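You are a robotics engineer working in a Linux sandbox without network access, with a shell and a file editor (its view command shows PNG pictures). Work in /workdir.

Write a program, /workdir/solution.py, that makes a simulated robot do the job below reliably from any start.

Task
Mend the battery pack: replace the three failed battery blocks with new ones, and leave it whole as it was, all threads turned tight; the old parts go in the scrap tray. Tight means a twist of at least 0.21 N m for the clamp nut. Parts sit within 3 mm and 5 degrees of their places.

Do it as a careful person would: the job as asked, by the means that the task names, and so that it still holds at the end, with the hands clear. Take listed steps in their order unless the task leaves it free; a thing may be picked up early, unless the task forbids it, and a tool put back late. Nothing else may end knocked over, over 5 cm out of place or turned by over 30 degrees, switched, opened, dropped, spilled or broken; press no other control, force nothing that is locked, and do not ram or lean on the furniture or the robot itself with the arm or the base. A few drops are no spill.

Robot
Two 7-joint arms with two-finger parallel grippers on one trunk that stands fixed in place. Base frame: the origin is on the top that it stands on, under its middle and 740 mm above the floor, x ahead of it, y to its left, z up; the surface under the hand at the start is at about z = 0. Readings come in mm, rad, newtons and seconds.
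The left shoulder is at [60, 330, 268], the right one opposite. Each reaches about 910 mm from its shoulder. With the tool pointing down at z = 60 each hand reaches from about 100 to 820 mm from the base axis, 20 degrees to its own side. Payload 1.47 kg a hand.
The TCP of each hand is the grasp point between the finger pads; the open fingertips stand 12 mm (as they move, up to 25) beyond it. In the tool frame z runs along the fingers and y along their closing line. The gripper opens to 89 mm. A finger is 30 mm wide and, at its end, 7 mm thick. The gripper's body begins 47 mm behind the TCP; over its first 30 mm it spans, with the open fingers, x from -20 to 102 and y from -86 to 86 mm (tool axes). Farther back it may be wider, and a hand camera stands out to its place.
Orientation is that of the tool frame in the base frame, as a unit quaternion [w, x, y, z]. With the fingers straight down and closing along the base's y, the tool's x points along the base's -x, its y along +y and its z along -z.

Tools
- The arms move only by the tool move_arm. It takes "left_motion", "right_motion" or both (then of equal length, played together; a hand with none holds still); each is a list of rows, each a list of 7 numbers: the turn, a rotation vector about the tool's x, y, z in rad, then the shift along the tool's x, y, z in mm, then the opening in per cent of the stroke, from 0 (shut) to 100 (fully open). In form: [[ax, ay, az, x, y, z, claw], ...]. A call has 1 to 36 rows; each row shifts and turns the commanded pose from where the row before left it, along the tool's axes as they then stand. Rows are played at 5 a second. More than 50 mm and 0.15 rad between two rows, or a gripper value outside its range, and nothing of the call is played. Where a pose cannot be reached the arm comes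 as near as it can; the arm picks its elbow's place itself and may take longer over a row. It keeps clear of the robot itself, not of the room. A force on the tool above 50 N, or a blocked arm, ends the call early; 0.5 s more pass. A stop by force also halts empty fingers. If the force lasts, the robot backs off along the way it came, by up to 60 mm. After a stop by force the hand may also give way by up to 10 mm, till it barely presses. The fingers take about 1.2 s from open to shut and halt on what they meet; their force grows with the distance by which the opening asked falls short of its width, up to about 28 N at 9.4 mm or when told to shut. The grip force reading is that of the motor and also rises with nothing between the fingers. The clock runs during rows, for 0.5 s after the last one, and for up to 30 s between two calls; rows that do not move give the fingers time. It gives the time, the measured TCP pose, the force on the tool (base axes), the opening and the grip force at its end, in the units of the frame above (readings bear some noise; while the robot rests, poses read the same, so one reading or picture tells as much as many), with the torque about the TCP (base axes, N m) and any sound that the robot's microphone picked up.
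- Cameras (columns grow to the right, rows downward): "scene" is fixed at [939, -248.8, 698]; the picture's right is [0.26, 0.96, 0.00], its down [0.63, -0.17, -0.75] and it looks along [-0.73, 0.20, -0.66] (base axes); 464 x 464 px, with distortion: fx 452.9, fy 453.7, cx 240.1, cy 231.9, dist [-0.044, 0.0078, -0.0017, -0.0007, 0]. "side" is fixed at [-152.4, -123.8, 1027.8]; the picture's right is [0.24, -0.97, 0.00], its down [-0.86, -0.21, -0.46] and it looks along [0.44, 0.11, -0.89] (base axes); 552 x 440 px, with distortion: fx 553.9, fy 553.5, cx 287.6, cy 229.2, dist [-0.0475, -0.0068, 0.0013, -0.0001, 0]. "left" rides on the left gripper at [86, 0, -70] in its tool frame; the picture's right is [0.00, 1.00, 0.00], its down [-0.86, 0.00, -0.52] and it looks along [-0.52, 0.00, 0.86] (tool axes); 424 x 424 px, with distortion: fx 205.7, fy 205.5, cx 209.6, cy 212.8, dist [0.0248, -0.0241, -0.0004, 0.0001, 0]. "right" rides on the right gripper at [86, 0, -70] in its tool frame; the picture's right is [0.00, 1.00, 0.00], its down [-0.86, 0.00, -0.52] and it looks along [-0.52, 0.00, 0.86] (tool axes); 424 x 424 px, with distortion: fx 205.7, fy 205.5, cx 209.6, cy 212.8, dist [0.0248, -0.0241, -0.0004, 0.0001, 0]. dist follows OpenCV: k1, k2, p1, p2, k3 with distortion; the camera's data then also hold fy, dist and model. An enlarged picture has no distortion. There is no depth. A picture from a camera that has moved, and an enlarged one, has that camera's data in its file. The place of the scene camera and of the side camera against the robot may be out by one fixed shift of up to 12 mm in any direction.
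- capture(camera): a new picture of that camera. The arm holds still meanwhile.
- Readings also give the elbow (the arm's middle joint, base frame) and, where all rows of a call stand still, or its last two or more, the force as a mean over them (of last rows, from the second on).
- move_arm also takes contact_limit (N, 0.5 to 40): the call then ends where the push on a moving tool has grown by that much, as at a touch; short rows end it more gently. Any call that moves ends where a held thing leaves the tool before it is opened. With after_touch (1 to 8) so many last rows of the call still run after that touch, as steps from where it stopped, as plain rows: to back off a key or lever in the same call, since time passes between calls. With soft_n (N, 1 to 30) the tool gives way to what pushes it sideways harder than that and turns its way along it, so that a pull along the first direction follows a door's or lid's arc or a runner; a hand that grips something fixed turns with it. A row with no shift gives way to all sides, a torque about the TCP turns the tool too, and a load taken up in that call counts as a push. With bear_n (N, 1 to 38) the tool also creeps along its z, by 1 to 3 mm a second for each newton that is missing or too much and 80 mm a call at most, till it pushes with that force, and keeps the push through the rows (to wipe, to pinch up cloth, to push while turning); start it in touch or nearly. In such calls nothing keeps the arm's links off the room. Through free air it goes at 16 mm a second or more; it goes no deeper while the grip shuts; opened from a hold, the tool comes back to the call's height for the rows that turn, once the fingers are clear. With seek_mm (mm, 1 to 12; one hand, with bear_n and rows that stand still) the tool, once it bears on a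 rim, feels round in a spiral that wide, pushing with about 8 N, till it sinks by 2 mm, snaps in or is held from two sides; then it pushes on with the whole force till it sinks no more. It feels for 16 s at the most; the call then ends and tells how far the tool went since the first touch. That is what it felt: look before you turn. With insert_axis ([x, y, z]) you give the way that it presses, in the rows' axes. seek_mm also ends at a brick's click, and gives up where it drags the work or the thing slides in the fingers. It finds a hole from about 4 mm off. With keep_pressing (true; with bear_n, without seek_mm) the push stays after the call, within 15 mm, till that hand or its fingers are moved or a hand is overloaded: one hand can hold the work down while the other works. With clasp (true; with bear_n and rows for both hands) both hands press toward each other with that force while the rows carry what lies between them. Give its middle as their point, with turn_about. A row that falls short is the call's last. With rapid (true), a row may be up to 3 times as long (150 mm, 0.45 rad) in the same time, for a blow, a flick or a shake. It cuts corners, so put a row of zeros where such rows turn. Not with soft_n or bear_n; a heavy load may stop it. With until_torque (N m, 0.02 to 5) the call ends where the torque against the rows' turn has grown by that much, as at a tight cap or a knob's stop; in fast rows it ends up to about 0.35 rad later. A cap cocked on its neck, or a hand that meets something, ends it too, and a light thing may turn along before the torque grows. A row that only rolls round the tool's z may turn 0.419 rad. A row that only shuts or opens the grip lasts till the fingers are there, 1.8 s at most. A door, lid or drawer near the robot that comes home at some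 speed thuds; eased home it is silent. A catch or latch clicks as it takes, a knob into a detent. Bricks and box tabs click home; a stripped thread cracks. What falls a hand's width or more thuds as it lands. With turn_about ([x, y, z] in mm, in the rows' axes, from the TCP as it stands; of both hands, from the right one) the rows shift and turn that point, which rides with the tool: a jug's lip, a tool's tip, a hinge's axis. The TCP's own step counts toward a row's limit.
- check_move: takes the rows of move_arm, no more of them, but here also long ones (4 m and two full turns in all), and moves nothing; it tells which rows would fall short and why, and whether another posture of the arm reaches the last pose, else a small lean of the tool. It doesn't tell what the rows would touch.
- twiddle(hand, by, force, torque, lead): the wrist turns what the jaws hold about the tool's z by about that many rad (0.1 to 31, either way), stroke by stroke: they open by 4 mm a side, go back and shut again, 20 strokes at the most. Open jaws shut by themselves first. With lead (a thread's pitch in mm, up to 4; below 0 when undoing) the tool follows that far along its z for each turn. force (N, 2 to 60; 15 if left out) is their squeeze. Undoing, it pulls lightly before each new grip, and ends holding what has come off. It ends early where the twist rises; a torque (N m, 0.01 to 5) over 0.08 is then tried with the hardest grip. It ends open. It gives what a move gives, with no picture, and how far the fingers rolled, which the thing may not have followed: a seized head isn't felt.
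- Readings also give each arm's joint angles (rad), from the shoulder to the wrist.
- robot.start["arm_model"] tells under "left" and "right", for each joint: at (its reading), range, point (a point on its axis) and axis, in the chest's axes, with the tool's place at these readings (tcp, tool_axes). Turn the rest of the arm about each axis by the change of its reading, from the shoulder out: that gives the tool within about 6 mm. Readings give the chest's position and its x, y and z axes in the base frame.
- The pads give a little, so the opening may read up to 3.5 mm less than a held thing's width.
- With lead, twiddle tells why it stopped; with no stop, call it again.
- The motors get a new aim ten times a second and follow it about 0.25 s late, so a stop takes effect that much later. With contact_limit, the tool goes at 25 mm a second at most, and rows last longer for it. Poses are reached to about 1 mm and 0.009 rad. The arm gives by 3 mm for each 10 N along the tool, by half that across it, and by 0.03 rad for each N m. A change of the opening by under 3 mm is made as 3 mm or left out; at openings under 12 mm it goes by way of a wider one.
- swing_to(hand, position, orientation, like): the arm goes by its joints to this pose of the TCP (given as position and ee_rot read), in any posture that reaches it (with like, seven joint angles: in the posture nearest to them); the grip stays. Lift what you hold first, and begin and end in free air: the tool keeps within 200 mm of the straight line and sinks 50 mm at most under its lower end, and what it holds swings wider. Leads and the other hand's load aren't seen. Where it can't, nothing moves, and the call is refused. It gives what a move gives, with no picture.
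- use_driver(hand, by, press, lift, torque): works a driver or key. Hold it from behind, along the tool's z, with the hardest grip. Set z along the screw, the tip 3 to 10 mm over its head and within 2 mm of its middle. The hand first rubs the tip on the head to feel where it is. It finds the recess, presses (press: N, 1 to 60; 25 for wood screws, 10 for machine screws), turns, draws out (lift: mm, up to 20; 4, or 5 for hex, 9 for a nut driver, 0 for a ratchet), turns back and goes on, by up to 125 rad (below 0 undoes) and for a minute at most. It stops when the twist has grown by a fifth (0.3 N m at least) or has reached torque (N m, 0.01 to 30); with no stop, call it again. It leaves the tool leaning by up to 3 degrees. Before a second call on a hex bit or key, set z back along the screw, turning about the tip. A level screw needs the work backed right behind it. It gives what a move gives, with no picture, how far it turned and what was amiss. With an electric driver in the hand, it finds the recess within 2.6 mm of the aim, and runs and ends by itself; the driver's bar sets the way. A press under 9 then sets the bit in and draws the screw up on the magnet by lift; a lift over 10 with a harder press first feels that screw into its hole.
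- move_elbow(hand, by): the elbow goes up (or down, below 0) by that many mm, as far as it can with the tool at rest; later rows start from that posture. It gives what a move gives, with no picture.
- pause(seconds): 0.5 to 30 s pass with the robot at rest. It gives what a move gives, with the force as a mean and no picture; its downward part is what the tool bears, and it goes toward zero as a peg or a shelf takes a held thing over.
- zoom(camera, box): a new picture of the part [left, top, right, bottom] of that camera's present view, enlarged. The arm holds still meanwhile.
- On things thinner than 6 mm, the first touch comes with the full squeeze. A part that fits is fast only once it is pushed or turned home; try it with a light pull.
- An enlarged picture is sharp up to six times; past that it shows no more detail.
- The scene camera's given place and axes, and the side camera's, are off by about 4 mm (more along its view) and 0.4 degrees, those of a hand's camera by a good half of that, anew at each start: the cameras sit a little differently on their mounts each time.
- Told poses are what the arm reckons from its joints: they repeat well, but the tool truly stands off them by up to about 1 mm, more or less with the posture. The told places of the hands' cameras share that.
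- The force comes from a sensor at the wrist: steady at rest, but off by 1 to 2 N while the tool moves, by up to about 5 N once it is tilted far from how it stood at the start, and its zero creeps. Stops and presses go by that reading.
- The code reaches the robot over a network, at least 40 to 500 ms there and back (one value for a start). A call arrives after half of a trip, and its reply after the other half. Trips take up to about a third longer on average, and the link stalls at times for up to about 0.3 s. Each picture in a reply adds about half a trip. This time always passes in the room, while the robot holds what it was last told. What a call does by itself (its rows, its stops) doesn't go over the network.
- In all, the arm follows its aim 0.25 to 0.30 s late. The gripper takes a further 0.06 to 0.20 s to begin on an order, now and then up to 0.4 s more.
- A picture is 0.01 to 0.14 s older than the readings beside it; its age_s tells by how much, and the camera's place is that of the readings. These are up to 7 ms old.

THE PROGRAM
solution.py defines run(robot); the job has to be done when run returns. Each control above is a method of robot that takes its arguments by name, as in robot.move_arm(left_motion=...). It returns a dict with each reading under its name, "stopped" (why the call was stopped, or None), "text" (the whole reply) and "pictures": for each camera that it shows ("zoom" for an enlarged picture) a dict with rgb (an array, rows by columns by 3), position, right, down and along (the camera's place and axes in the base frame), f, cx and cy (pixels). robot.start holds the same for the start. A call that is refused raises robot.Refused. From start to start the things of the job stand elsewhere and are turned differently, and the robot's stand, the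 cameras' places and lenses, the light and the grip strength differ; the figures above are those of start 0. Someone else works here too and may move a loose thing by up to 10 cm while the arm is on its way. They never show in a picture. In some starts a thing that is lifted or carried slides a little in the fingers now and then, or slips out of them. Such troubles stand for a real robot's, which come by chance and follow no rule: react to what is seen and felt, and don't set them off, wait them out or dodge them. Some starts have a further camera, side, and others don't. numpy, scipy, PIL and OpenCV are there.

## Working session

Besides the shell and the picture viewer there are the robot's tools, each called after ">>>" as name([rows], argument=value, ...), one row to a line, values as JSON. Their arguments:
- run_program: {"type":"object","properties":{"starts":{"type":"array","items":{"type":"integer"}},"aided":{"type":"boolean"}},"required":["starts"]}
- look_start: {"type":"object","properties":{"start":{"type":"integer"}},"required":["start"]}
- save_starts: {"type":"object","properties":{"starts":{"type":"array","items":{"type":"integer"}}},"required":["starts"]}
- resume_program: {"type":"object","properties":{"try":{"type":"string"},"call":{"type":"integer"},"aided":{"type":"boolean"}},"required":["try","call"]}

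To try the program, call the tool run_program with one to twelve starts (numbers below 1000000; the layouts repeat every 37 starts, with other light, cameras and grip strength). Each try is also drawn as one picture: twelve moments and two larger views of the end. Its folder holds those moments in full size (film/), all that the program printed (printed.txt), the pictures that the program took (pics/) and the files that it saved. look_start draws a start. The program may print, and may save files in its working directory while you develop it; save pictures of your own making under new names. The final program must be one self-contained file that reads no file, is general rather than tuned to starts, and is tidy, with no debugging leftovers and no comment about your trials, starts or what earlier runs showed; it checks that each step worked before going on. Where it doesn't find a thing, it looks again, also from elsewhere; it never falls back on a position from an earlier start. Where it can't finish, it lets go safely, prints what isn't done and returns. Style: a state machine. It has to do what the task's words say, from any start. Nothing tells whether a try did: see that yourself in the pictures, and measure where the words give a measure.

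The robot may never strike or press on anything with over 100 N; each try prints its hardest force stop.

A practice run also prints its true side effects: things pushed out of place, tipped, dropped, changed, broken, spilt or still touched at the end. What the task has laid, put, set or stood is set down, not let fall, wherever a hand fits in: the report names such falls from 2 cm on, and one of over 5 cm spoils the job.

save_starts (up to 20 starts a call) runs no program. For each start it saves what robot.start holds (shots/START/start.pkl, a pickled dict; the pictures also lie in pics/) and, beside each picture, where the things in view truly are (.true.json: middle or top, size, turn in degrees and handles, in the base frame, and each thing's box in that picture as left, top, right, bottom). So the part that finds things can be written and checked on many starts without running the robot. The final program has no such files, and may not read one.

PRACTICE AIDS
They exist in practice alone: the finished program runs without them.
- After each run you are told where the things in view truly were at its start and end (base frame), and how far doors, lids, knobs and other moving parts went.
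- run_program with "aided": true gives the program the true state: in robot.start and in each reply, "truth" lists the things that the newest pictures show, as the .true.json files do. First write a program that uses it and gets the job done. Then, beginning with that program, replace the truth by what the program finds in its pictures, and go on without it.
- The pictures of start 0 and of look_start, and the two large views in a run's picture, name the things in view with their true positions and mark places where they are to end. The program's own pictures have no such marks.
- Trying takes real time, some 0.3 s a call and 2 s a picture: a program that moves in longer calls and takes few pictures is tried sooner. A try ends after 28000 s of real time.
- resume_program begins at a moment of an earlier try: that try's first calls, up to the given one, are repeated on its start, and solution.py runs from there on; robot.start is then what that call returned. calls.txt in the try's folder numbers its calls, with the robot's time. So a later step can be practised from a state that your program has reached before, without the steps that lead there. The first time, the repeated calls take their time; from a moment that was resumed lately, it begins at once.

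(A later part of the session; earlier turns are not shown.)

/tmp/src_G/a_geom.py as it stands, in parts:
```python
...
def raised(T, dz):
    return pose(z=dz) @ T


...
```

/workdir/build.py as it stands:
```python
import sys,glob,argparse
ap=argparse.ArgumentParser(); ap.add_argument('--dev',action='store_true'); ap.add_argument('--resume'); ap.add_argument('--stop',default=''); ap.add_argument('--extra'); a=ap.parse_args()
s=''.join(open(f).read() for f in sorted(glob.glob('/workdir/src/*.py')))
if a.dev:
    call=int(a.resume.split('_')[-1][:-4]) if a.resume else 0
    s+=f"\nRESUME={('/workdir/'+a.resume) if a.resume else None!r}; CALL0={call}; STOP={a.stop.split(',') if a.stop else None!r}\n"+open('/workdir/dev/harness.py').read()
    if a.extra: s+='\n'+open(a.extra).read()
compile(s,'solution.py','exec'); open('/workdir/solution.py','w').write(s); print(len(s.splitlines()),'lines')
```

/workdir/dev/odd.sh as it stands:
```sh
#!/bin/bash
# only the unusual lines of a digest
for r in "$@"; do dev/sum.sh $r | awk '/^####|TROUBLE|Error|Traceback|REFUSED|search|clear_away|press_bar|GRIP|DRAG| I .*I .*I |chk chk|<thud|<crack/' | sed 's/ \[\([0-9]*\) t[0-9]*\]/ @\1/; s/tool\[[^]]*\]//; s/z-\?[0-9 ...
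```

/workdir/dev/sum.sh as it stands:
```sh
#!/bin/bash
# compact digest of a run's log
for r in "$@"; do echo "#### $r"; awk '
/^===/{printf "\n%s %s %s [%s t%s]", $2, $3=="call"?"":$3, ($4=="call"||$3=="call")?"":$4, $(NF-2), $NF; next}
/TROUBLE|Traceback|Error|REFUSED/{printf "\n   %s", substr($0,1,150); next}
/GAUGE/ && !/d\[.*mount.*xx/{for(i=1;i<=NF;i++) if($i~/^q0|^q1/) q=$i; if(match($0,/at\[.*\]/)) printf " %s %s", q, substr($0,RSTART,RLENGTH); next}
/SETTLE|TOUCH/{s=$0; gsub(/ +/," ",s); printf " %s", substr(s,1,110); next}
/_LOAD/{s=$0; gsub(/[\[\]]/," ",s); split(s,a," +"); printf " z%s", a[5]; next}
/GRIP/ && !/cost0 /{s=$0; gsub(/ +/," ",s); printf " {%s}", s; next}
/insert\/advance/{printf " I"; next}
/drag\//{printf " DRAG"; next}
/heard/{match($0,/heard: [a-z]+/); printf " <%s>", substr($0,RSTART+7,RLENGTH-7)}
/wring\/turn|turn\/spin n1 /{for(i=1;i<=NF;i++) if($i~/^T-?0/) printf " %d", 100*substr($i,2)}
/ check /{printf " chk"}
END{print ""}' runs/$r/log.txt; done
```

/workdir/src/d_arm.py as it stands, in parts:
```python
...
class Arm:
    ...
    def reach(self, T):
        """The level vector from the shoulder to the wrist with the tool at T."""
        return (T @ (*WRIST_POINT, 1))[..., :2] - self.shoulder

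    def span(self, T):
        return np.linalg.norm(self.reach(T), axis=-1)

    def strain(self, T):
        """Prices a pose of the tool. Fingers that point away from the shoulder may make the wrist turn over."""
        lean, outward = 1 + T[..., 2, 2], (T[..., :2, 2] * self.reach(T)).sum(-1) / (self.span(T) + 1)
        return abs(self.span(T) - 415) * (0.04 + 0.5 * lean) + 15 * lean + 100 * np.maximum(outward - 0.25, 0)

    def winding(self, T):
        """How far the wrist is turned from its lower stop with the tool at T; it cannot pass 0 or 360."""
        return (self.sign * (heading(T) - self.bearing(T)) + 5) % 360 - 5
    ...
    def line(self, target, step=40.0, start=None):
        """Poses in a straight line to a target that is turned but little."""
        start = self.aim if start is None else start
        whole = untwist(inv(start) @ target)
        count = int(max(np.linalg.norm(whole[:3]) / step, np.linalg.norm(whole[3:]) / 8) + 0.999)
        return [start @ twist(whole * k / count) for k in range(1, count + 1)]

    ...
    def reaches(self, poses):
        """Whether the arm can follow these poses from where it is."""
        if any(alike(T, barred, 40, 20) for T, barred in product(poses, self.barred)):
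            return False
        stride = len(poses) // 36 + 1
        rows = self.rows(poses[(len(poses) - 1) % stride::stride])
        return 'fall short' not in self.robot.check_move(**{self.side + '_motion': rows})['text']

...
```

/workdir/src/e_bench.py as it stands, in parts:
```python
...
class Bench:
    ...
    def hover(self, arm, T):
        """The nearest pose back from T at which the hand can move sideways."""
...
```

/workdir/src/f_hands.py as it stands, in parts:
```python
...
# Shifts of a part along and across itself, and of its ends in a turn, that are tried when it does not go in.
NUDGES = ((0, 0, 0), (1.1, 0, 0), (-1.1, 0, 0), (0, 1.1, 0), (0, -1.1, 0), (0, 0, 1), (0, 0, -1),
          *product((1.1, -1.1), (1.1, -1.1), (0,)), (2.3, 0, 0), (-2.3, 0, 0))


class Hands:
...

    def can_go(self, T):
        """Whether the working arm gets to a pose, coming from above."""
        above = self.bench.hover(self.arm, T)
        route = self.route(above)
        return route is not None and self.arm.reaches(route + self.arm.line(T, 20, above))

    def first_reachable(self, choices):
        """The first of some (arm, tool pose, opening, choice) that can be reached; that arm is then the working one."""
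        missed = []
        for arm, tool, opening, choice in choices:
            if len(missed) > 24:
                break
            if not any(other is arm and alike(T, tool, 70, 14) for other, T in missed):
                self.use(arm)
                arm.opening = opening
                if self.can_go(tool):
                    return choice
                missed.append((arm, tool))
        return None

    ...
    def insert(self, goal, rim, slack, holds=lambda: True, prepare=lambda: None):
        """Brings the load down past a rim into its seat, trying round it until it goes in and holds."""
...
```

```bash
cd /workdir; W=200 N=30 dev/odd.sh $(cd runs; ls -d 046_*)
```

```text
#### 046_start198
   !!! TROUBLE put_aside the red bus bar slipped out of the fingers
search red bus @183  SETTLE red bus bar table [154.37 -1.34 0. -90. ] tilt 0 err[-0.68 -1.3 -0.76] dyaw-0.0 tilt0
fit_bar clamp bar @368 I I I  TOUCH -0.9
#### 046_start199
search clamp nut @363  SETTLE clamp nut astray [ 615.32 -295.93 30. 154.86] tilt 180 err[ 1.32 0.07 -0. ] dyaw0.0 tilt180
start_nut clamp nut @387 { GRIP right clamp nut astray cost33 width18.0 open38.0 steps1  lean35 wind328}
search clamp nut @401  SETTLE clamp nut astray [ 524.62 -466.03 13.6 -131.85] tilt 90 err[ 1.63 0.15 -0.4 ] dyaw0.0 tilt90
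start_nut clamp nut @428 { GRIP right clamp nut astray cost20 width27.2 open47.2 steps0  lean35 wind118}
search clamp nut @442  SETTLE clamp nut table [ 570.47 -483.84 0. -94.97] tilt 1 err[ 0.68 0.17 -1.72] dyaw0.0 tilt0
#### 046_start200
fit_block new block @256 I I I I
   !!! TROUBLE start_nut the clamp nut slipped out of the fingers
search clamp nut @428  SETTLE clamp nut astray [325.38 305.66 13.59 56.98] tilt 90 err[-0.44 0.24 -0.41] dyaw0.0 tilt90
start_nut clamp nut @453 { GRIP left clamp nut astray cost22 width27.2 open47.2 steps0  lean55 wind57}
search clamp nut @468  SETTLE clamp nut table [384.54 376.58 0. -79.66] tilt 2 err[-0.43 0.11 -1.39] dyaw0.0 tilt0
#### 046_start201
   !!! TROUBLE scrap_block the failed block slipped out of the fingers
search failed block @220  SETTLE failed block pack [365.13 61.27 6. -0.02] tilt 0 err[ 0.68 0.81 -0.52] dyaw-0.0 tilt0
#### 046_start202
fit_block new block @260 I I I I I I I I I I I I I
   !!! TROUBLE fit_block the new block does not go into its place
fit_block new block @366 chk I I I I I I I I I I I
fit_bar black bus @484 I I I I <snap>
#### 046_start203
   !!! TROUBLE put_aside the red bus bar slipped out of the fingers
search red bus @187  SETTLE red bus bar astray [ 353.42 -108.61 72.7 90.18] tilt 1 err[ 0.27 1.38 -1.31] dyaw0.2 tilt0
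clear_away red bus @212
   !!! TROUBLE fit_block the new block slipped out of the fingers
search new block @321  SETTLE new block astray [348.65 179.69 12.6 -32.57] tilt 90 err[ 1.24 1.66 -0.4 ] dyaw-97.6 tilt90
fit_block new block @345 { GRIP left new block astray cost20 width62.2 open73.2 steps1  lean35 wind181}
search new block @357  SETTLE new block astray [443.42 90.65 48.1 -15.02] tilt 90 err[ 0.55 -0.8 0.1 ] dyaw-0.0 tilt90
fit_block new block @381 { GRIP right new block astray cost21 width25.2 open45.2 steps0  lean35 wind68}
search new block @397  SETTLE new block table [ 568.16 -519.76 0. -150.88] tilt 1 err[ 0.47 0.68 -1.08] dyaw0.1 tilt0
#### 046_start204
fit_block new block @254 chk { GRIP left new block table cost18 width25.2 open45.2 steps0  lean15 wind142}
search new block @270  SETTLE new block table [304.39 305.16 0. 165. ] tilt 0 err[-0.39 1.04 -1.03] dyaw0.0 tilt0
#### 046_start222
fit_block new block @290 chk chk { GRIP right new block table cost17 width25.2 open45.2 steps0  lean15 wind311}
search new block @307  SETTLE new block table [122.78 46.72 0. 90.41] tilt 2 err[-1.29 -1.25 -1.03] dyaw0.4 tilt0
fit_bar black bus @373 I I I I I I I <snap>
#### 046_start223
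fit_block new block @273 <thud>
   !!! TROUBLE fit_block the new block slipped out of the fingers
search new block @284  SETTLE new block table [333.61 414.89 0. 72.63] tilt 1 err[-0.12 -0.45 0.05] dyaw-0.4 tilt0
fit_bar black bus @347 I I I <snap>
#### 046_start224
fit_block new block @276 I I I I I
#### 046_start225
fit_block new block @270 chk chk { GRIP left new block table cost17 width25.2 open45.2 steps0  lean15 wind135}
search new block @289  SETTLE new block table [410.01 364.89 0. -30.11] tilt 0 err[-0.1 -0.96 -0.55] dyaw-0.1 tilt0
search clamp nut @398  SETTLE clamp nut astray [514.19 -94.88 30. 176.09] tilt 180 err[-0.81 -0.88 0. ] dyaw0.0 tilt180
start_nut clamp nut @422 { GRIP right clamp nut astray cost33 width18.0 open38.0 steps1  lean35 wind330}
search clamp nut @439  SETTLE clamp nut astray [221.92 -83.57 13.59 163.99] tilt 90 err[-0.29 -0.38 -0.41] dyaw0.0 tilt90
start_nut clamp nut @465 { GRIP right clamp nut astray cost22 width27.2 open30.6 steps0  lean35 wind290}
search clamp nut @480  SETTLE clamp nut table [ 219.62 -110.27 0. -17.57] tilt 2 err[-0.89 -0.57 -0.22] dyaw0.0 tilt0
#### 046_start226
   !!! TROUBLE fit_block the right arm did not get there
```

```bash
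cd /workdir && grep -n -B22 -A14 "TROUBLE" runs/046_start226/log.txt | cut -c1-260
```

```text
248-238 536.1 r advance/fly n1  p[365.0, 44.2, 121.5] y179.9 j54 F[-0.2 -0.2  0.5] T-0.01 w27.5
249-239 539.1 r close_in/advance n7 [4] p[364.8, 43.7, 67.5] y179.9 j55 F[-0.5 -0.2  0.5] T-0.01 w27.5
250-240 540.7 r squeeze/set_fingers n1  p[364.3, 43.9, 67.2] y179.9 j55 F[-0.2 -0.1  0.5] T-0.02 w24.8
251-241 543.2 r rise/fly n7  p[364.4, 43.6, 151.2] y179.9 j53 F[-0.3  0.1 -3.6] T-0.02 w24.8
252-243 547.8 r travel/fly n15  p[399.1, -461.2, 155.0] y-180.0 j-13 F[-0.1  0.  -3.2] T-0.02 w24.8
253-   BRING_OVER [ 399.42 -460.44    4.      0.09] tilt 0
254-   FIT scrap_block/sight v45 TRAY q0.70 d[ 1.44 -0.54  0.   -0.   -0.   -0.1 ] err[-2.13  0.01  0.  ] dyaw-0.0 tilt0  
255-245 553.1 r set_down/advance n12 [4] p[399.3, -460.5, 65.1] y-180.0 j-19 F[ 0.4 -0.2 -2.4] T-0.01 w24.8 stopped in row 12 (right hand): touch
256-246 554.7 r let_go/set_fingers n1  p[399.3, -460.6, 65.2] y-180.0 j-19 F[ 0.1 -0.2 -0.4] T-0.03 w30.4
257-247 556.4 r rise/fly n4  p[399.1, -460.4, 107.1] y-180.0 j-15 F[-0.3 -0.3 -0.1] T-0.01 w30.4
258-   FIT set_down/sight v46 FAILED_BLOCK q0.98 d[ 0.67 -0.81 -0.    0.   -0.   -0.23] err[-0.96 -0.31 -0.  ] dyaw-0.2 tilt0  
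259-   FIT scrap_block/sight v47 TRAY q0.66 d[-0.2   0.49 -0.    0.   -0.    0.04] err[-1.93 -0.48 -0.  ] dyaw0.0 tilt0  
260-=== fit_block new block call 249 t 556
261-   GRIP right new block table cost0 width25.0 open45 steps0 tool[245.   297.5   61.5   -4.23] lean0 wind78
262-251 564.4 r travel/fly n25  p[244.8, 297.8, 103.3] y-4.2 j-98 F[-0.2 -0.3  0. ] T-0.01 w44.3
263-   FIT close_in/sight v48 NEW_BLOCK q0.99 d[ 0.26  0.52  0.   -0.    0.   -1.99] err[-0.7 -1.   0. ] dyaw-0.2 tilt0  
264-253 566.0 r advance/fly n1  p[244.9, 298.5, 103.2] y-6.2 j-96 F[-0.3 -0.2  0.1] T-0.01 w44.3
265-254 568.5 r close_in/advance n6 [4] p[246.0, 297.6, 61.7] y-6.2 j-96 F[-0.1 -0.3  0.3] T-0.01 w44.3
266-   FIT close_in/sight v49 NEW_BLOCK q0.96 d[ 0.26  0.23  0.   -0.   -0.   -0.08] err[-0.42 -0.8   0.  ] dyaw-0.3 tilt0  
267-256 570.8 r squeeze/set_fingers n1  p[245.2, 298.4, 62.2] y-6.2 j-96 F[-0.6 -0.7  0.8] T-0.01 w24.8
268-257 573.3 r rise/fly n8  p[245.6, 297.5, 157.7] y-6.2 j-97 F[ 0.1  0.  -3.1] T-0.03 w24.8
269-258 574.5 r travel/fly n14  p[245.6, 298.1, 163.3] y-6.2 j-97 F[-0.1 -0.1 -3.2] T-0.01 w24.8 right hand out of reach, approached as far as the arm can: row 1 (row 1: the arm would meet the other arm; short by 14.0 mm and 0.0 rad)
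270:!!! TROUBLE fit_block the right arm did not get there
271-=== recover  call 258 t 574
272-259 575.6 r recover/set_fingers n1  p[245.7, 298.2, 163.8] y-6.2 j-97 F[ 0.  -0.1 -3.2] T-0.01 w24.8
273-260 576.8 r unwind/fly n5  p[245.7, 298.2, 163.7] y-6.2 j-97 F[-0.1 -0.1 -3. ] T-0.01 w24.8 right hand out of reach, approached as far as the arm can: row 1 (row 1: the arm would meet the other arm; short by 38.0 mm and 0.0 rad)
274-261 579.7 r POSTURE swing_to recover/unwind p[496.0, -34.0, 320.4] j[ 37.   9.   0.  92.  -6.  79. -53.] e[137.1, -272.0, 549.9]
275-262 582.4 r POSTURE swing_to recover/unwind p[404.3, -390.9, 387.3] j[  5. -25. -10. 115.  -6.  89.  -8.] e[-17.9, -344.9, 554.9]
276-263 583.9 r POSTURE swing_to recover/unwind p[367.6, -424.8, 386.5] j[ -0. -31. -12. 119.  -6.  90.   0.] e[-45.9, -340.1, 546.0]
277-=== put_aside new block call 263 t 577
278-265 590.5 r travel/fly n19  p[479.0, -156.5, 151.2] y-90.0 j-67 F[-0.3 -0.1 -3. ] T-0.01 w24.8
279-   BRING_OVER [ 480. -155.    0.  -90.] tilt 0
280-266 591.6 r advance/fly n1  p[480.6, -154.1, 151.1] y-90.0 j-67 F[-0.3 -0.3 -3.4] T-0.01 w24.8
281-267 596.4 r set_down/advance n12 [4] p[479.9, -155.0, 65.7] y-90.0 j-68 F[-0.3 -0.2 -2.4] T-0.02 w24.8 stopped in row 12 (right hand): touch
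282-268 598.0 r let_go/set_fingers n1  p[479.9, -154.9, 65.8] y-90.0 j-68 F[-0.1 -0.3 -0.4] T-0.01 w44.3
283-269 599.7 r rise/fly n4  p[480.1, -155.2, 107.6] y-90.0 j-68 F[ 0.  -0.3 -0.2] T-0.02 w44.3
284-   FIT set_down/sight v50 NEW_BLOCK q0.99 d[ 0.72 -0.39 -0.   -0.    0.   -0.36] err[-0.4  -0.66 -0.  ] dyaw-0.4 tilt0  
```

```bash
cd /workdir && awk '/=== fit_block new block call 260/{p=1} p{print} /=== fit_block new block call 4/{exit}' runs/046_start202/log.txt | grep -v "orbit\|LIKE\|SEEK\|travel/fly\|rise/fly\|FIT.*see_load\|advance/fly" | cut -c1-190 | head -100; grep GAUGE runs/046_start202/log.txt | cut -c1-220
```

```text
=== fit_block new block call 260 t 534
261 536.4 r POSTURE move_elbow can_go/route p[351.2, -359.8, 107.2] j[ 22. -27. -30. 161. -19.  44.   9.] e[-14.0, -387.8, 551.1]
   GRIP right new block table cost0 width25.0 open28.4 steps0 tool[ 117.5    60.     61.5  -110.33] lean0 wind192
263 538.0 r POSTURE move_elbow travel/route p[351.2, -359.7, 107.1] j[  6. -24. -13. 162.  -8.  42.   1.] e[-10.9, -349.9, 556.0]
   FIT close_in/sight v48 NEW_BLOCK q0.98 d[-1.15 -1.49 -0.    0.    0.   -1.38] err[ 0.5  1.6 -0. ] dyaw0.3 tilt0  
267 551.8 r close_in/advance n22 [4] p[116.3, 61.5, 61.7] y-111.6 j17 F[ 0.4 -0.1  0. ] T0.01 w27.8
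   FIT close_in/sight v49 NEW_BLOCK q0.97 d[-0.38  0.02 -0.    0.    0.    0.04] err[ 0.66  1.94 -0.  ] dyaw0.3 tilt0  
269 553.5 r squeeze/set_fingers n1  p[116.3, 61.6, 62.0] y-111.6 j17 F[ 0.5 -0.1  0.2] T0.01 w24.8
   SEE_LOAD [0.07 0.   0.23 0.   0.13 0.  ]
273 566.9 r insert/advance n23 [4] p[314.4, -64.1, 84.2] y-0.1 j-133 F[ 0.  -0.2 -3.3] T0.0 w24.8 stopped in row 13 (right hand): touch
   SEE_LOAD [ 0.07  0.   -0.61  0.    0.13  0.  ]
277 574.4 r insert/advance n23 [4] p[315.7, -64.0, 85.6] y-0.1 j-134 F[ 0.2 -0.5 -3.5] T0.01 w24.8 stopped in row 12 (right hand): touch
   SEE_LOAD [ 0.07  0.   -0.18  0.    0.13  0.  ]
281 582.0 r insert/advance n22 [4] p[313.7, -64.2, 84.0] y-0.1 j-133 F[ 0.5 -0.4 -3.1] T0.02 w24.8 stopped in row 12 (right hand): touch
   SEE_LOAD [ 0.07  0.   -0.02  0.    0.13  0.  ]
285 589.4 r insert/advance n22 [4] p[315.1, -63.4, 85.1] y0.5 j-134 F[ 0.  -0.3 -3. ] T0.0 w24.8 stopped in row 11 (right hand): touch
   SEE_LOAD [0.07 0.   0.09 0.   0.13 0.  ]
289 597.1 r insert/advance n22 [4] p[315.0, -65.6, 85.0] y-0.1 j-133 F[ 0.  -0.3 -3.1] T0.01 w24.8 stopped in row 12 (right hand): touch
   SEE_LOAD [0.07 0.   0.38 0.   0.13 0.  ]
293 604.8 r insert/advance n22 [4] p[314.6, -64.2, 84.9] y1.1 j-134 F[ 0.5 -0.3 -3. ] T-0.01 w24.8 stopped in row 12 (right hand): touch
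   SEE_LOAD [ 0.07  0.   -0.41  0.    0.13  0.  ]
297 612.3 r insert/advance n23 [4] p[314.9, -64.4, 84.9] y-1.0 j-132 F[ 0.2 -0.3 -3.2] T0.01 w24.8 stopped in row 12 (right hand): touch
   SEE_LOAD [ 0.07  0.   -0.36  0.    0.13  0.  ]
301 619.9 r insert/advance n22 [4] p[316.4, -63.0, 85.8] y-0.0 j-133 F[ 0.1 -0.1 -2.5] T0.01 w24.8 stopped in row 11 (right hand): touch
   SEE_LOAD [ 0.07  0.   -0.19  0.    0.13  0.  ]
305 627.3 r insert/advance n22 [4] p[315.8, -65.2, 85.7] y-0.1 j-134 F[-0.1 -0.2 -3.2] T-0.01 w24.8 stopped in row 11 (right hand): touch
   SEE_LOAD [ 0.07  0.   -0.32  0.    0.13  0.  ]
309 634.9 r insert/advance n23 [4] p[313.9, -63.4, 84.9] y-0.0 j-133 F[ 0.5 -0.8 -3. ] T0.02 w24.8 stopped in row 12 (right hand): touch
   SEE_LOAD [ 0.07  0.   -0.37  0.    0.13  0.  ]
313 642.5 r insert/advance n23 [4] p[314.3, -64.6, 84.3] y-0.0 j-134 F[-0.1 -0.3 -3.3] T-0.01 w24.8 stopped in row 13 (right hand): touch
   SEE_LOAD [ 0.07  0.   -0.36  0.    0.13  0.  ]
317 650.1 r insert/advance n22 [4] p[317.6, -63.9, 85.7] y-0.0 j-133 F[ 0.  -0.2 -2.6] T0.0 w24.8 stopped in row 12 (right hand): touch
   SEE_LOAD [0.07 0.   0.02 0.   0.13 0.  ]
321 657.9 r insert/advance n22 [4] p[313.2, -64.9, 83.6] y0.3 j-134 F[ 0.5 -0.4 -3.6] T-0.01 w24.8 stopped in row 13 (right hand): touch
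!!! TROUBLE fit_block the new block does not go into its place
=== recover  call 322 t 660
323 660.8 r recover/set_fingers n1  p[312.8, -64.2, 155.9] y0.3 j-135 F[ 0.4 -0.3 -3.3] T-0.01 w24.8
=== put_aside new block call 323 t 661
   BRING_OVER [ 130. -105.    0.  -90.] tilt 0
326 670.3 r set_down/advance n13 [4] p[130.3, -105.6, 62.0] y-89.7 j-39 F[ 0.1 -0.1 -3. ] T0.0 w24.8 stopped in row 13 (right hand): touch
327 671.7 r let_go/set_fingers n1  p[130.3, -105.7, 62.0] y-89.7 j-39 F[ 0.2 -0.1 -0.6] T0.0 w44.4
   FIT set_down/sight v63 NEW_BLOCK q0.99 d[ 0.37  0.21  0.    0.    0.   -0.01] err[0.6  1.16 0.  ] dyaw0.3 tilt0  
=== calibrate left arm call 329 t 673
330 675.0 r POSTURE move_elbow travel/route p[130.2, -105.6, 103.9] j[ 60. -40.  16. 172.  14.  48. -28.] e[-27.9, -451.0, 525.1]
332 681.4 r POSTURE move_elbow use/park p[330.8, -500.2, 379.6] j[-17. -30. -10. 120.  -6.  90. -11.] e[-41.0, -308.9, 546.9]
347 709.8 l POSTURE move_elbow travel/route p[315.4, 140.8, 189.1] j[ 12. -30.  23. 149.  13.  59. 119.] e[-46.9, 332.0, 546.0]
   FIT run/calibrate v64 GAUGE0 q0.95 d[ 0.67 -0.75 -0.   -0.02 -0.07 -0.04]  mount[-0.2   0.02 -0.54 -0.15  0.03  0.02] at[315.52  40.19  82.    -0.  ]
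=== calibrate right arm call 349 t 712
   FIT run/calibrate v72 GAUGE0 q0.96 d[-0.49  0.85 -0.   -0.02 -0.01  0.  ]  mount[ 0.23  0.16 -0.73 -0.11 -0.08 -0.07] at[315.02  41.07  82.    -0.  ]
=== fit_block new block call 366 t 748
368 754.0 r POSTURE move_elbow use/park p[330.3, -499.9, 379.5] j[-16. -30. -12. 120.  -6.  91. 126.] e[-42.8, -312.1, 547.2]
369 check left hand would fall short: row 19, 20, 21 (row 19: the arm would meet the other arm; short by 35.0 mm and 0.0 rad; another posture of the arm reaches the last pose)
   GRIP right new block table cost0 width25.0 open45 steps0 tool[ 130.39 -105.48   61.5   -89.68] lean0 wind162
   FIT close_in/sight v80 NEW_BLOCK q0.99 d[0.12 0.02 0.   0.   0.   0.07] err[0.41 1.4  0.  ] dyaw0.4 tilt0  
374 766.4 r close_in/advance n5 [4] p[130.2, -105.7, 60.7] y-89.6 j-21 F[ 0.3 -0.2  0.1] T0.01 w45.1
   FIT close_in/sight v81 NEW_BLOCK q0.96 d[ 0.23 -0.02  0.    0.   -0.   -0.02] err[0.37 1.29 0.  ] dyaw0.3 tilt0  
376 768.3 r squeeze/set_fingers n1  p[130.2, -105.6, 60.9] y-89.6 j-21 F[ 0.2 -0.2  0.2] T-0.01 w24.8
   SEE_LOAD [ 0.12  0.   -1.24  0.   -0.08  0.  ]
380 778.8 r insert/advance n23 [4] p[314.7, -64.6, 83.6] y0.1 j-130 F[ 0.1 -0.1 -3.3] T0.01 w24.8 stopped in row 12 (right hand): touch
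   SEE_LOAD [ 0.12  0.   -1.11  0.   -0.08  0.  ]
384 786.3 r insert/advance n22 [4] p[316.1, -64.4, 84.8] y0.1 j-130 F[ 0.3 -0.2 -3.1] T0.02 w24.8 stopped in row 11 (right hand): touch
   SEE_LOAD [ 0.12  0.   -1.42  0.   -0.08  0.  ]
388 794.0 r insert/advance n23 [4] p[314.2, -63.9, 83.2] y0.1 j-130 F[ 0.3 -0.2 -3. ] T0.01 w24.8 stopped in row 13 (right hand): touch
   SEE_LOAD [ 0.12  0.   -1.61  0.   -0.08  0.  ]
392 801.5 r insert/advance n23 [4] p[314.8, -63.4, 83.3] y0.1 j-130 F[ 0.4 -0.5 -3. ] T0.02 w24.8 stopped in row 12 (right hand): touch
   SEE_LOAD [ 0.12  0.   -1.24  0.   -0.08  0.  ]
396 809.1 r insert/advance n22 [4] p[314.4, -65.3, 83.2] y-0.0 j-131 F[-0.4 -0.3 -3. ] T0.01 w24.8 stopped in row 12 (right hand): touch
   SEE_LOAD [ 0.12  0.   -0.93  0.   -0.08  0.  ]
400 816.8 r insert/advance n22 [4] p[314.8, -63.8, 83.9] y1.0 j-132 F[ 0.  -1.1 -2.6] T-0.03 w24.8 stopped in row 12 (right hand): touch
   SEE_LOAD [ 0.12  0.   -1.2   0.   -0.08  0.  ]
404 824.5 r insert/advance n23 [4] p[314.8, -64.1, 83.9] y-1.1 j-130 F[ 0.1 -0.9 -3.1] T0.04 w24.8 stopped in row 13 (right hand): touch
   SEE_LOAD [ 0.12  0.   -0.34  0.   -0.08  0.  ]
408 832.0 r insert/advance n22 [4] p[316.7, -63.1, 85.1] y-0.2 j-131 F[ 0.1 -0.2 -2.3] T0.02 w24.8 stopped in row 12 (right hand): touch
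   SEE_LOAD [ 0.12  0.   -1.38  0.   -0.08  0.  ]
412 839.6 r insert/advance n23 [4] p[315.5, -65.2, 84.4] y0.2 j-132 F[-0.1 -0.2 -3.1] T0.01 w24.8 stopped in row 12 (right hand): touch
   SEE_LOAD [ 0.12  0.   -1.37  0.   -0.08  0.  ]
416 847.2 r insert/advance n23 [4] p[314.3, -63.7, 83.3] y0.2 j-132 F[ 0.1 -0.7 -3.2] T-0.01 w24.8 stopped in row 13 (right hand): touch
   SEE_LOAD [ 0.12  0.   -1.39  0.   -0.08  0.  ]
420 856.7 r insert/advance n23 [4] p[314.1, -64.8, 67.1] y-0.2 j-133 F[ 0.7 -0.1 -2.5] T0.0 w24.8 stopped in row 22 (right hand): touch
421 858.3 r let_go/set_fingers n1  p[314.3, -64.6, 67.2] y-0.0 j-133 F[ 0.3 -0.3 -0.4] T0.01 w28.5
   FIT fit_block/sight v93 NEW_BLOCK q0.95 d[-0.13 -0.12  0.    0.    0.   -0.25] err[-0.11  0.95  0.  ] dyaw-0.3 tilt0  
=== fit_block new block call 423 t 860
   FIT run/calibrate v7 GAUGE q0.84 d[ 2.48 -1.18  0.    0.    0.    0.1 ] err[-1.52  1.82  0.  ] dyaw0.1 tilt0 mount[ 0.29 -1.   -0.31  0.06  0.01  0.  ] at[313.48  41.82  82.     0.1 ]
   FIT run/calibrate v8 GAUGE q0.94 d[ 2.04 -1.72 -0.    0.03 -0.08 -0.04] err[ 0.42  0.06 -0.  ] dyaw0.1 tilt0 mount[-0.61  1.43  1.05  0.03 -0.3   0.03] at[315.42  40.06  82.     0.06]
   FIT run/calibrate v16 GAUGE q0.78 d[ 0.97  0.14  0.   -0.   -0.   -0.16] err[1.39 3.2  0.  ] dyaw-0.2 tilt0 mount[ 0.05 -0.35 -0.16  0.03  0.03  0.01] at[316.39  43.2   82.    -0.16]
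   FIT run/calibrate v17 GAUGE q0.95 d[-1.33 -2.35 -0.   -0.03 -0.07  0.2 ] err[-0.04  0.9  -0.  ] dyaw0.0 tilt0 mount[-1.91 -0.13 -1.61  0.31 -0.04 -0.03] at[314.96  40.91  82.     0.04]
   FIT run/calibrate v64 GAUGE0 q0.95 d[ 0.67 -0.75 -0.   -0.02 -0.07 -0.04]  mount[-0.2   0.02 -0.54 -0.15  0.03  0.02] at[315.52  40.19  82.    -0.  ]
   FIT run/calibrate v72 GAUGE0 q0.96 d[-0.49  0.85 -0.   -0.02 -0.01  0.  ]  mount[ 0.23  0.16 -0.73 -0.11 -0.08 -0.07] at[315.02  41.07  82.    -0.  ]
```

```bash
cd /workdir && cat dev/harness.py 2>/dev/null | head -170 || ls dev
```

```text
# ======== dev harness (not part of the final program)
import pickle, os, sys, time, traceback
np.set_printoptions(precision=2, suppress=True, linewidth=220)
LOG = open('log.txt', 'w')
def log(*a): print(*a, file=LOG, flush=True)
gauge_model = cache(gauge_model); GAUGE = gauge_model(True, True); GAUGE0 = gauge_model(False, False); GAUGE1 = gauge_model(True, False); GAUGE2 = gauge_model(False, True)
MODELS = {k: v for k, v in globals().items() if isinstance(v, Model)}
def mname(m): return next((k for k, v in MODELS.items() if v is m), 'JOINED')
TRUE_NAME = {'NEW_BLOCK': 'battery block', 'FAILED_BLOCK': 'failed battery block', 'RED_BAR': 'red bus bar', 'BLACK_BAR': 'black bus bar',
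             'CLAMP_BAR': 'clamp bar', 'NUT': 'clamp nut', 'TRAY': 'scrap tray', 'GAUGE': 'clamp bar'}
class D: calls = CALL0; truth = None; pic = 0; clock = 0.0; job = None; last = {}; t0 = time.process_time()
def yawp(T): return np.r_[T[:3, 3], heading(T)]
def who(k):
    names = []
    f = sys._getframe(k)
    while f is not None and len(names) < 2:
        if not f.f_code.co_name.startswith('<') and f.f_code.co_name not in ('g', 'w'): names.append(f.f_code.co_name)
        f = f.f_back
    return '/'.join(names[::-1])
class Proxy:
    def __init__(s, r): s.r = r; s.start = r.start; s.Refused = r.Refused
    def __getattr__(s, name):
        f = getattr(s.r, name)
        def call(**kw):
            D.calls += 1
            cpu = time.process_time() - D.t0
            if cpu > 2.5: log(f'   CPU {cpu:.1f}')
            try: r = f(**kw)
            except Exception as e: log('REFUSED', name, e); raise
            finally: D.t0 = time.process_time()
            if r.get('truth') is not None and name in ('capture', 'zoom'): D.truth = r['truth']
            if name == 'move_arm':
                h = 'left' if 'left_motion' in kw else 'right'; rows = np.array(kw[h + '_motion']); D.clock = r['clock']; D.last = r
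                ex = [l.replace('the force on the tool changed by as much as was asked; the commanded pose now lies on the row\'s line, as far along as the tool got', 'touch')[:170] for l in r['text'].split('\n') if not l.startswith(('left_', 'right_', 'chest', 'clock', 'stops so')) and 'joints allow' not in l]
                q = r[h + '_ee_rot']; R = Rotation.from_quat([*q[1:], q[0]]).as_matrix(); o = {k: v for k, v in kw.items() if 'motion' not in k}
                log(f"{D.calls} {r['clock']:.1f} {h[0]} {who(3)} n{len(rows)} {list(o.values()) or ''} p{r[h+'_position']} y{np.degrees(np.arctan2(-R[0,1],R[1,1])):.1f} j{np.degrees(r[h+'_joint angles'][6]):.0f}",
                    f"F{np.round(r.get(h+'_mean force', r[h+'_ft_force']),1)} T{r[h+'_ft_torque'][2]} w{r[h+'_width']}", *ex)
            elif name in ('move_elbow', 'swing_to'):
                h = kw['hand']; log(f"{D.calls} {r['clock']:.1f} {h[0]} POSTURE {name} {who(3)} p{r[h+'_position']} j{np.degrees(r[h+'_joint angles']).round()} e{r[h+'_elbow']}")
            elif name == 'check_move' and 'fall short' in r['text']: log(D.calls, 'check', r['text'][:200])
            return r
        return call
def true_of(model, T):
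    n = TRUE_NAME.get(mname(model))
    c = apply(T, (0, 0, 80) if model is GAUGE else model.centre)
    ts = [t for t in D.truth or [] if t['name'] == n and 'centre' in t]
    if not ts: return ''
    t = min(ts, key=lambda t: np.linalg.norm(np.array(t['centre']) - c))
    e = c - t['centre']; yw = t['yaw'] + (90 if 'block' in n or model is GAUGE or model is TRAY else 0)
    return f"err{e} dyaw{0 if model is NUT else wrap(heading(T) - yw, 360 if model is NEW_BLOCK else 180):.1f} tilt{t.get('tilt')}"
_View = View.__init__
def view_init(s, picture, mount=np.eye(4), cover=()):
    _View(s, picture, mount, cover); D.pic += 1; s.n = D.pic
    p = {k: v for k, v in picture.items() if k != 'rgb'}; p['png'] = cv2.imencode('.png', picture['rgb'])[1]
    os.makedirs('v', exist_ok=True)
    a = D.job.arm if D.job else None
    s.saved = dict(pic=p, mount=mount, cover=list(cover), truth=D.truth, tool=a and a.pose, width=a and a.width, side=a and a.side)
    pickle.dump(s.saved, open(f'v/{D.pic:03d}.pkl', 'wb'))
View.__init__ = view_init
_expect = View.expect
def expect(s, things, table):
    s.saved.update(things=[(mname(m), T) for m, T in things], table=table); pickle.dump(s.saved, open(f'v/{s.n:03d}.pkl', 'wb'))
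    return _expect(s, things, table)
View.expect = expect
FITS = []
def keep(**k): FITS.append(k); pickle.dump(FITS, open('fits.pkl', 'wb'))
_fit = fit
def fit(views, model, T, spread, *a, **k):
    r = _fit(views, model, T, spread, *a, **k)
    log(f"   FIT {who(2)} v{views[0].n} {mname(model)} q{r[2]:.2f} d{untwist(inv(T) @ r[0])}", true_of(model, r[0]), f"mount{untwist(r[1])}" if 'GAUGE' in mname(model) else '', f"at{yawp(r[0] @ pose(z=PIN_TOP))}" if 'GAUGE' in mname(model) else '')
    keep(who=who(2), views=[v.n for v in views], model=mname(model), prior=T, spread=spread, args=a, result=r[0], q=r[2])
    return r
_detect = detect
def detect(views, model, *a, **k):
    r = _detect(views, model, *a, **k)
    log(f"   DETECT v{views[0].n} {mname(model)}", [(round(float(s), 2), *np.round(yawp(T)[[0, 1, 3]]).astype(int).tolist()) for s, T in r[:5]])
    return r
_likeness = likeness
def likeness(views, model, T):
    r = _likeness(views, model, T)
    log(f"   LIKE {who(2)} v{[v.n for v in views]} {mname(model)} at{apply(T, model.centre)} tilt{tilt(T):.0f} match{r[0]:.2f} gain{r[1]:.2f}", true_of(model, T))
    keep(who=who(2), views=[v.n for v in views], model=mname(model), result=T, q=r[0])
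    return r
def after(cls, name, note):
    f = getattr(cls, name)
    def w(*a, **k):
        r = f(*a, **k); log('   ' + name.upper(), note(r, *a)); return r
    setattr(cls, name, w)
after(Job, 'settle', lambda r, s, part, T: f'{part.name} {part.place} {yawp(part.pose)} tilt {tilt(T):.0f} {true_of(part.model, T)}')
after(Hands, 'see_load', lambda r, s: f'{untwist(s.arm.held @ s.arm.grip.pose)}')
after(Hands, 'feel_load', lambda r, s, *a: f'{untwist(s.arm.held @ s.arm.grip.pose)}')
after(Bench, 'chart', lambda r, s, *a: f'top {s.top.ravel()} leaflet {[yawp(T) for m, T in s.fixtures[5:]]}')
after(Job, 'make_room', lambda r, s, *a: [(p.name, p.arm.side, np.round(yawp(p.spot)).tolist()) for p in s.parts if p.spot is not None])
after(Hands, 'bring_over', lambda r, s, *a: f'{yawp(r)} tilt {tilt(r):.0f}')
after(Hands, 'touch', lambda r, *a: f'{r:.1f}')
_close_in = Hands.close_in
def close_in(s, part):
    g = s.arm.grip; T = part.pose @ g.pose
    log(f"   GRIP {s.arm.side} {part.name} {part.place} cost{g.cost:.0f} width{g.width:.1f} open{s.arm.opening} steps{g.rests[0][0]} tool{yawp(T)} lean{180 - tilt(T):.0f} wind{s.arm.winding(T):.0f}")
    return _close_in(s, part)
Hands.close_in = close_in
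CLASSES = (Job, Arm, Part, Bench, View, Grip)
class P(pickle.Pickler):
    def persistent_id(s, o):
        if isinstance(o, Proxy): return 'robot'
        if isinstance(o, Model): return mname(o)
        if isinstance(o, type) and o in CLASSES: return o.__name__
class U(pickle.Unpickler):
    def persistent_load(s, k): return D.robot if k == 'robot' else globals()[k]
def wrap_state(name):
    f = getattr(Job, name)
    def g(s, subject):
        if sys._getframe(1).f_code.co_name == 'run':
            log(f"=== {name} {getattr(subject, 'name', getattr(subject, 'side', ''))} call {D.calls} t {D.clock:.0f}")
            P(open(f'state_{D.calls}.pkl', 'wb')).dump(s)
            if STOP and name in STOP: raise KeyboardInterrupt
        try: return f(s, subject)
        except Trouble as e: log('!!! TROUBLE', name, e); raise
    setattr(Job, name, g)
for st in State:
    if st.name not in ('FINISH', 'DONE'): wrap_state(st.name.lower())
def run(robot):
    D.robot = Proxy(robot); D.truth = robot.start.get('truth')
    D.job = job = U(open(RESUME, 'rb')).load() if RESUME else Job(D.robot)
    for arm in job.arms:
        for k, v in dict(barred=[], popped=False).items(): arm.__dict__.setdefault(k, v)
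        if not hasattr(arm, 'joints'):
            first = U(open(os.path.dirname(RESUME).replace('034_start12', '025_start12') + '/state_0.pkl', 'rb')).load().arms[arm.side == 'right']
            arm.joints, arm.first_pose = first.readings['arm_model'][arm.side], first.pose
    for part in job.parts: part.__dict__.setdefault('drags', [])
    if RESUME and len(job.bench.fixtures) == 4:
        job.bench.fixtures[3:3] = [(WALL, pose(350, side * (max(side * edge, 540) + 120 + WALL.half[1]))) for side, edge in zip((-1, 1), job.bench.top[:, 1])]
    try:
        if 'experiment' in globals(): experiment(job)
        else: job.run(robot.Refused)
    except KeyboardInterrupt: print('stopped')
    except Exception: log(traceback.format_exc()); print(traceback.format_exc()[-600:])
    print(f'clock {D.clock:.0f} calls {D.calls}')
```

```bash
cd /workdir && for r in 199 225; do echo "## $r"; grep -n "NUT\|MAKE_ROOM\|=== .*nut" runs/046_start$r/log.txt | cut -c1-200 | head -22; done
```

```text
## 199
47:   MAKE_ROOM [('clamp bar', 'left', [245.0, 0.0, 0.0, 90.0]), ('red bus bar', 'left', [180.0, 0.0, 0.0, 90.0]), ('black bus bar', 'left', [435.0, 420.0, 0.0, 165.0]), ('clamp nut', 'right', [530.0,
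48:=== undo_nut clamp nut call 50 t 111
52:   FIT close_in/sight v26 NUT q0.67 d[ 0.4   0.27 -0.   -0.   -0.   -0.42] err[ 0.98  0.56 -0.  ] dyaw0.0 tilt0  
91:=== put_aside clamp nut call 91 t 200
97:   FIT set_down/sight v27 NUT q0.87 d[ 0.27 -0.06  0.    0.   -0.    0.31] err[0.33 0.04 0.  ] dyaw0.0 tilt0  
98:=== undo_nut clamp nut call 97 t 211
103:   FIT close_in/sight v28 NUT q0.69 d[-0.01  0.48 -0.    0.    0.    0.19] err[ 0.25  0.46 -0.  ] dyaw0.0 tilt0  
143:=== put_aside clamp nut call 141 t 306
150:   FIT set_down/sight v29 NUT q0.83 d[-0.21  1.58  0.   -0.   -0.   -0.64] err[0.07 0.65 0.  ] dyaw0.0 tilt0  
392:=== start_nut clamp nut call 355 t 684
396:   FIT close_in/sight v69 NUT q0.85 d[ 0.19  1.32  0.   -0.   -0.    0.18] err[ 1.57 -0.59  0.  ] dyaw0.0 tilt0  
399:   FIT close_in/sight v70 NUT q0.00 d[-0.  0.  0.  0.  0.  0.] err[-82.43  55.41   0.  ] dyaw0.0 tilt180  
400:   FIT close_in/sight v70 NUT q0.00 d[0. 0. 0. 0. 0. 0.] err[-133.24   27.49    0.  ] dyaw0.0 tilt180  
401:   LIKE close_in/sight v[70] NUT at[ 531.57 -240.59   15.  ] tilt0 match0.00 gain-1.00 err[-82.43  55.41   0.  ] dyaw0.0 tilt180
403:=== search clamp nut call 363 t 698
408:   LIKE search/seek v[71, 72, 73, 74] NUT at[ 615.66 -297.27   16.01] tilt171 match0.91 gain0.87 err[ 1.66 -1.27  1.01] dyaw0.0 tilt180
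409:   LIKE search/seek v[71, 72, 73, 74] NUT at[ 615.89 -297.12   15.41] tilt174 match0.91 gain0.89 err[ 1.89 -1.12  0.41] dyaw0.0 tilt180
410:   LIKE search/seek v[71, 72, 73, 74] NUT at[ 615.68 -297.47   15.9 ] tilt171 match0.91 gain0.88 err[ 1.68 -1.47  0.9 ] dyaw0.0 tilt180
411:   LIKE search/check_others v[71, 72, 73, 74] NUT at[395.07 216.65  15.  ] tilt0 match0.71 gain-0.13 err[0.07 0.65 0.  ] dyaw0.0 tilt0
416:   LIKE search/seek v[75, 76, 77, 78] NUT at[ 615.01 -295.79   15.02] tilt178 match0.78 gain0.73 err[1.01 0.21 0.02] dyaw0.0 tilt180
417:   FIT run/search v75 NUT q0.57 d[ -0.16  -0.09 -10.34   0.21  -0.01  -0.31] err[ 1.24  0.28 10.34] dyaw0.0 tilt180  
419:=== start_nut clamp nut call 387 t 728
## 225
47:   MAKE_ROOM [('clamp bar', 'left', [240.0, 0.0, 0.0, 90.0]), ('red bus bar', 'left', [175.0, 0.0, 0.0, 90.0]), ('black bus bar', 'left', [380.0, 270.0, 0.0, 135.0]), ('clamp nut', 'right', [485.0,
48:=== undo_nut clamp nut call 50 t 110
52:   FIT close_in/sight v26 NUT q0.74 d[-0.15 -0.1  -0.   -0.   -0.   -0.05] err[-0.39 -0.63 -0.  ] dyaw0.0 tilt0  
91:=== put_aside clamp nut call 91 t 200
97:   FIT set_down/sight v27 NUT q0.82 d[ 0.02  0.7   0.    0.    0.   -0.47] err[-0.23 -0.04  0.  ] dyaw0.0 tilt0  
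98:=== undo_nut clamp nut call 97 t 212
103:   FIT close_in/sight v28 NUT q0.62 d[-0.11 -0.01 -0.    0.    0.   -0.04] err[-0.35 -0.72 -0.  ] dyaw0.0 tilt0  
142:=== put_aside clamp nut call 140 t 304
149:   FIT set_down/sight v29 NUT q0.77 d[-0.25  0.14  0.   -0.   -0.    0.44] err[-1.01 -0.37  0.  ] dyaw0.0 tilt0  
328:   LIKE search/check_others v[58, 59, 60, 61] NUT at[ 485.97 -184.37   15.  ] tilt0 match0.60 gain-0.21 err[-0.03  0.63  0.  ] dyaw0.0 tilt0
329:   LIKE search/check_others v[58, 59, 60, 61] NUT at[480.28 274.63  15.  ] tilt0 match0.97 gain-0.02 err[-0.72 -0.37  0.  ] dyaw0.0 tilt0
428:=== start_nut clamp nut call 394 t 735
432:   FIT close_in/sight v79 NUT q0.00 d[ 0. -0.  0.  0.  0.  0.] err[-21.03 -75.37  -5.  ] dyaw0.0 tilt149  
433:   FIT close_in/sight v79 NUT q0.00 d[-0. -0.  0.  0.  0.  0.] err[ -63.77 -133.69   -5.  ] dyaw0.0 tilt149  
434:   LIKE close_in/sight v[79] NUT at[ 485.97 -184.37   15.  ] tilt0 match0.00 gain-1.00 err[-21.03 -75.37  -5.  ] dyaw0.0 tilt149
435:=== search clamp nut call 398 t 744
440:   LIKE search/seek v[80, 81, 82, 83] NUT at[ 568.83 -158.38  110.33] tilt162 match0.00 gain0.00 err[ 53.83 -64.38  95.33] dyaw0.0 tilt180
441:   LIKE search/seek v[80, 81, 82, 83] NUT at[515.42 -95.17  15.86] tilt171 match0.94 gain0.90 err[ 0.42 -1.17  0.86] dyaw0.0 tilt180
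442:   LIKE search/seek v[80, 81, 82, 83] NUT at[515.41 -95.05  16.1 ] tilt172 match0.94 gain0.91 err[ 0.41 -1.05  1.1 ] dyaw0.0 tilt180
443:   LIKE search/check_others v[80, 81, 82, 83] NUT at[480.28 274.63  15.  ] tilt0 match0.65 gain-0.20 err[-0.72 -0.37  0.  ] dyaw0.0 tilt0
448:   LIKE search/seek v[84, 85, 86, 87] NUT at[514.28 -94.51  16.26] tilt177 match0.76 gain0.71 err[-0.72 -0.51  1.26] dyaw0.0 tilt180
449:   FIT run/search v84 NUT q0.58 d[  0.01   0.15 -11.25   0.24   0.49   0.79] err[-0.68 -0.97 11.25] dyaw0.0 tilt180  
```

```bash
cd /workdir && cat > tmp/e2.py <<'EOF'
import sys
sys.path.insert(0,'dev'); from ed import *
sub(F,"""NUDGES = ((0, 0, 0), (1.1, 0, 0), (-1.1, 0, 0), (0, 1.1, 0), (0, -1.1, 0), (0, 0, 1), (0, 0, -1),
          *product((1.1, -1.1), (1.1, -1.1), (0,)), (2.3, 0, 0), (-2.3, 0, 0))
""","""NUDGES = sorted([*product((0, 1.1, -1.1, 2.2, -2.2), (0, 1.1, -1.1, 2.2, -2.2), [0]), (0, 0, 1.2), (0, 0, -1.2)],
                key=np.linalg.norm)
""")
sub(F,'''    def can_go(self, T):
        """Whether the working arm gets to a pose, coming from above."""
        above = self.bench.hover(self.arm, T)
        route = self.route(above)
        return route is not None and self.arm.reaches(route + self.arm.line(T, 20, above))
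''','''    def can_go(self, T, lift=0):
        """Whether the working arm gets to a pose, coming from above, and has height to spare there for a lift."""
        arm, above = self.arm, self.bench.hover(self.arm, T)
        route, top = self.route(above), raised(above, lift)
        return route is not None and arm.reaches(route + arm.line(top, start=above) + arm.line(T, 20, top))
''')
sub(F,"""                if self.can_go(tool):
                    return choice
""","""                if self.can_go(tool, 0 if arm.load else 65):
                    return choice
""")
sub(D,'''        """Prices a pose of the tool. Fingers that point away from the shoulder may make the wrist turn over."""
        lean, outward = 1 + T[..., 2, 2], (T[..., :2, 2] * self.reach(T)).sum(-1) / (self.span(T) + 1)
        return abs(self.span(T) - 415) * (0.04 + 0.5 * lean) + 15 * lean + 100 * np.maximum(outward - 0.25, 0)
''','''        """Prices a pose of the tool. Fingers that point away from the shoulder may make the wrist turn over."""
        lean, outward = 1 + T[..., 2, 2], (T[..., :2, 2] * self.reach(T)).sum(-1) / (self.span(T) + 1)
        across = np.maximum(-self.sign * T[..., 1, 3] - 150, 0)
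        return (abs(self.span(T) - 415) * (0.04 + 0.5 * lean) + 15 * lean + 100 * np.maximum(outward - 0.25, 0)
                + across / 10)
''')
EOF
python tmp/e2.py && python build.py --dev && awk 'length>120' src/*.py; python - <<'EOF'
import numpy as np
from itertools import product
print(sorted([*product((0, 1.1, -1.1, 2.2, -2.2), (0, 1.1, -1.1, 2.2, -2.2), [0]), (0, 0, 1.2), (0, 0, -1.2)],key=np.linalg.norm))
EOF
for r in runs/039_* runs/045_* runs/046_*; do dev/sum.sh ${r#runs/} | awk '/^fit_block|^fit_bar|^start_nut/{n=gsub(/ I/,""); if(n>1) printf "%s:%d ", $2, n} END{print ""}' | sed "s/^/${r#runs/} /"; done | awk 'NF>1'
```

```text
2144 lines
[(0, 0, 0), (0, 1.1, 0), (0, -1.1, 0), (1.1, 0, 0), (-1.1, 0, 0), (0, 0, 1.2), (0, 0, -1.2), (1.1, 1.1, 0), (1.1, -1.1, 0), (-1.1, 1.1, 0), (-1.1, -1.1, 0), (0, 2.2, 0), (0, -2.2, 0), (2.2, 0, 0), (-2.2, 0, 0), (1.1, 2.2, 0), (1.1, -2.2, 0), (-1.1, 2.2, 0), (-1.1, -2.2, 0), (2.2, 1.1, 0), (2.2, -1.1, 0), (-2.2, 1.1, 0), (-2.2, -1.1, 0), (2.2, 2.2, 0), (2.2, -2.2, 0), (-2.2, 2.2, 0), (-2.2, -2.2, 0)]
039_start111 new:3 
039_start112 new:3 new:3 
039_start113 clamp:2 
039_start115 new:3 
039_start127 black:3 clamp:2 
039_start129 red:4 
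039_start81 black:3 clamp:3 
045_start186 new:3 red:4 
045_start187 clamp:2 
045_start190 new:3 
045_start192 new:3 new:3 black:3 clamp:13 clamp:13 
045_start195 red:2 
045_start196 new:3 
046_start198 red:2 clamp:3 
046_start200 new:4 new:3 
046_start201 red:2 
046_start202 new:13 new:11 new:3 black:4 
046_start203 black:2 
046_start204 new:3 
046_start222 new:2 new:3 black:7 
046_start223 black:3 
046_start224 new:5 red:2 clamp:2 
046_start226 new:2 
```

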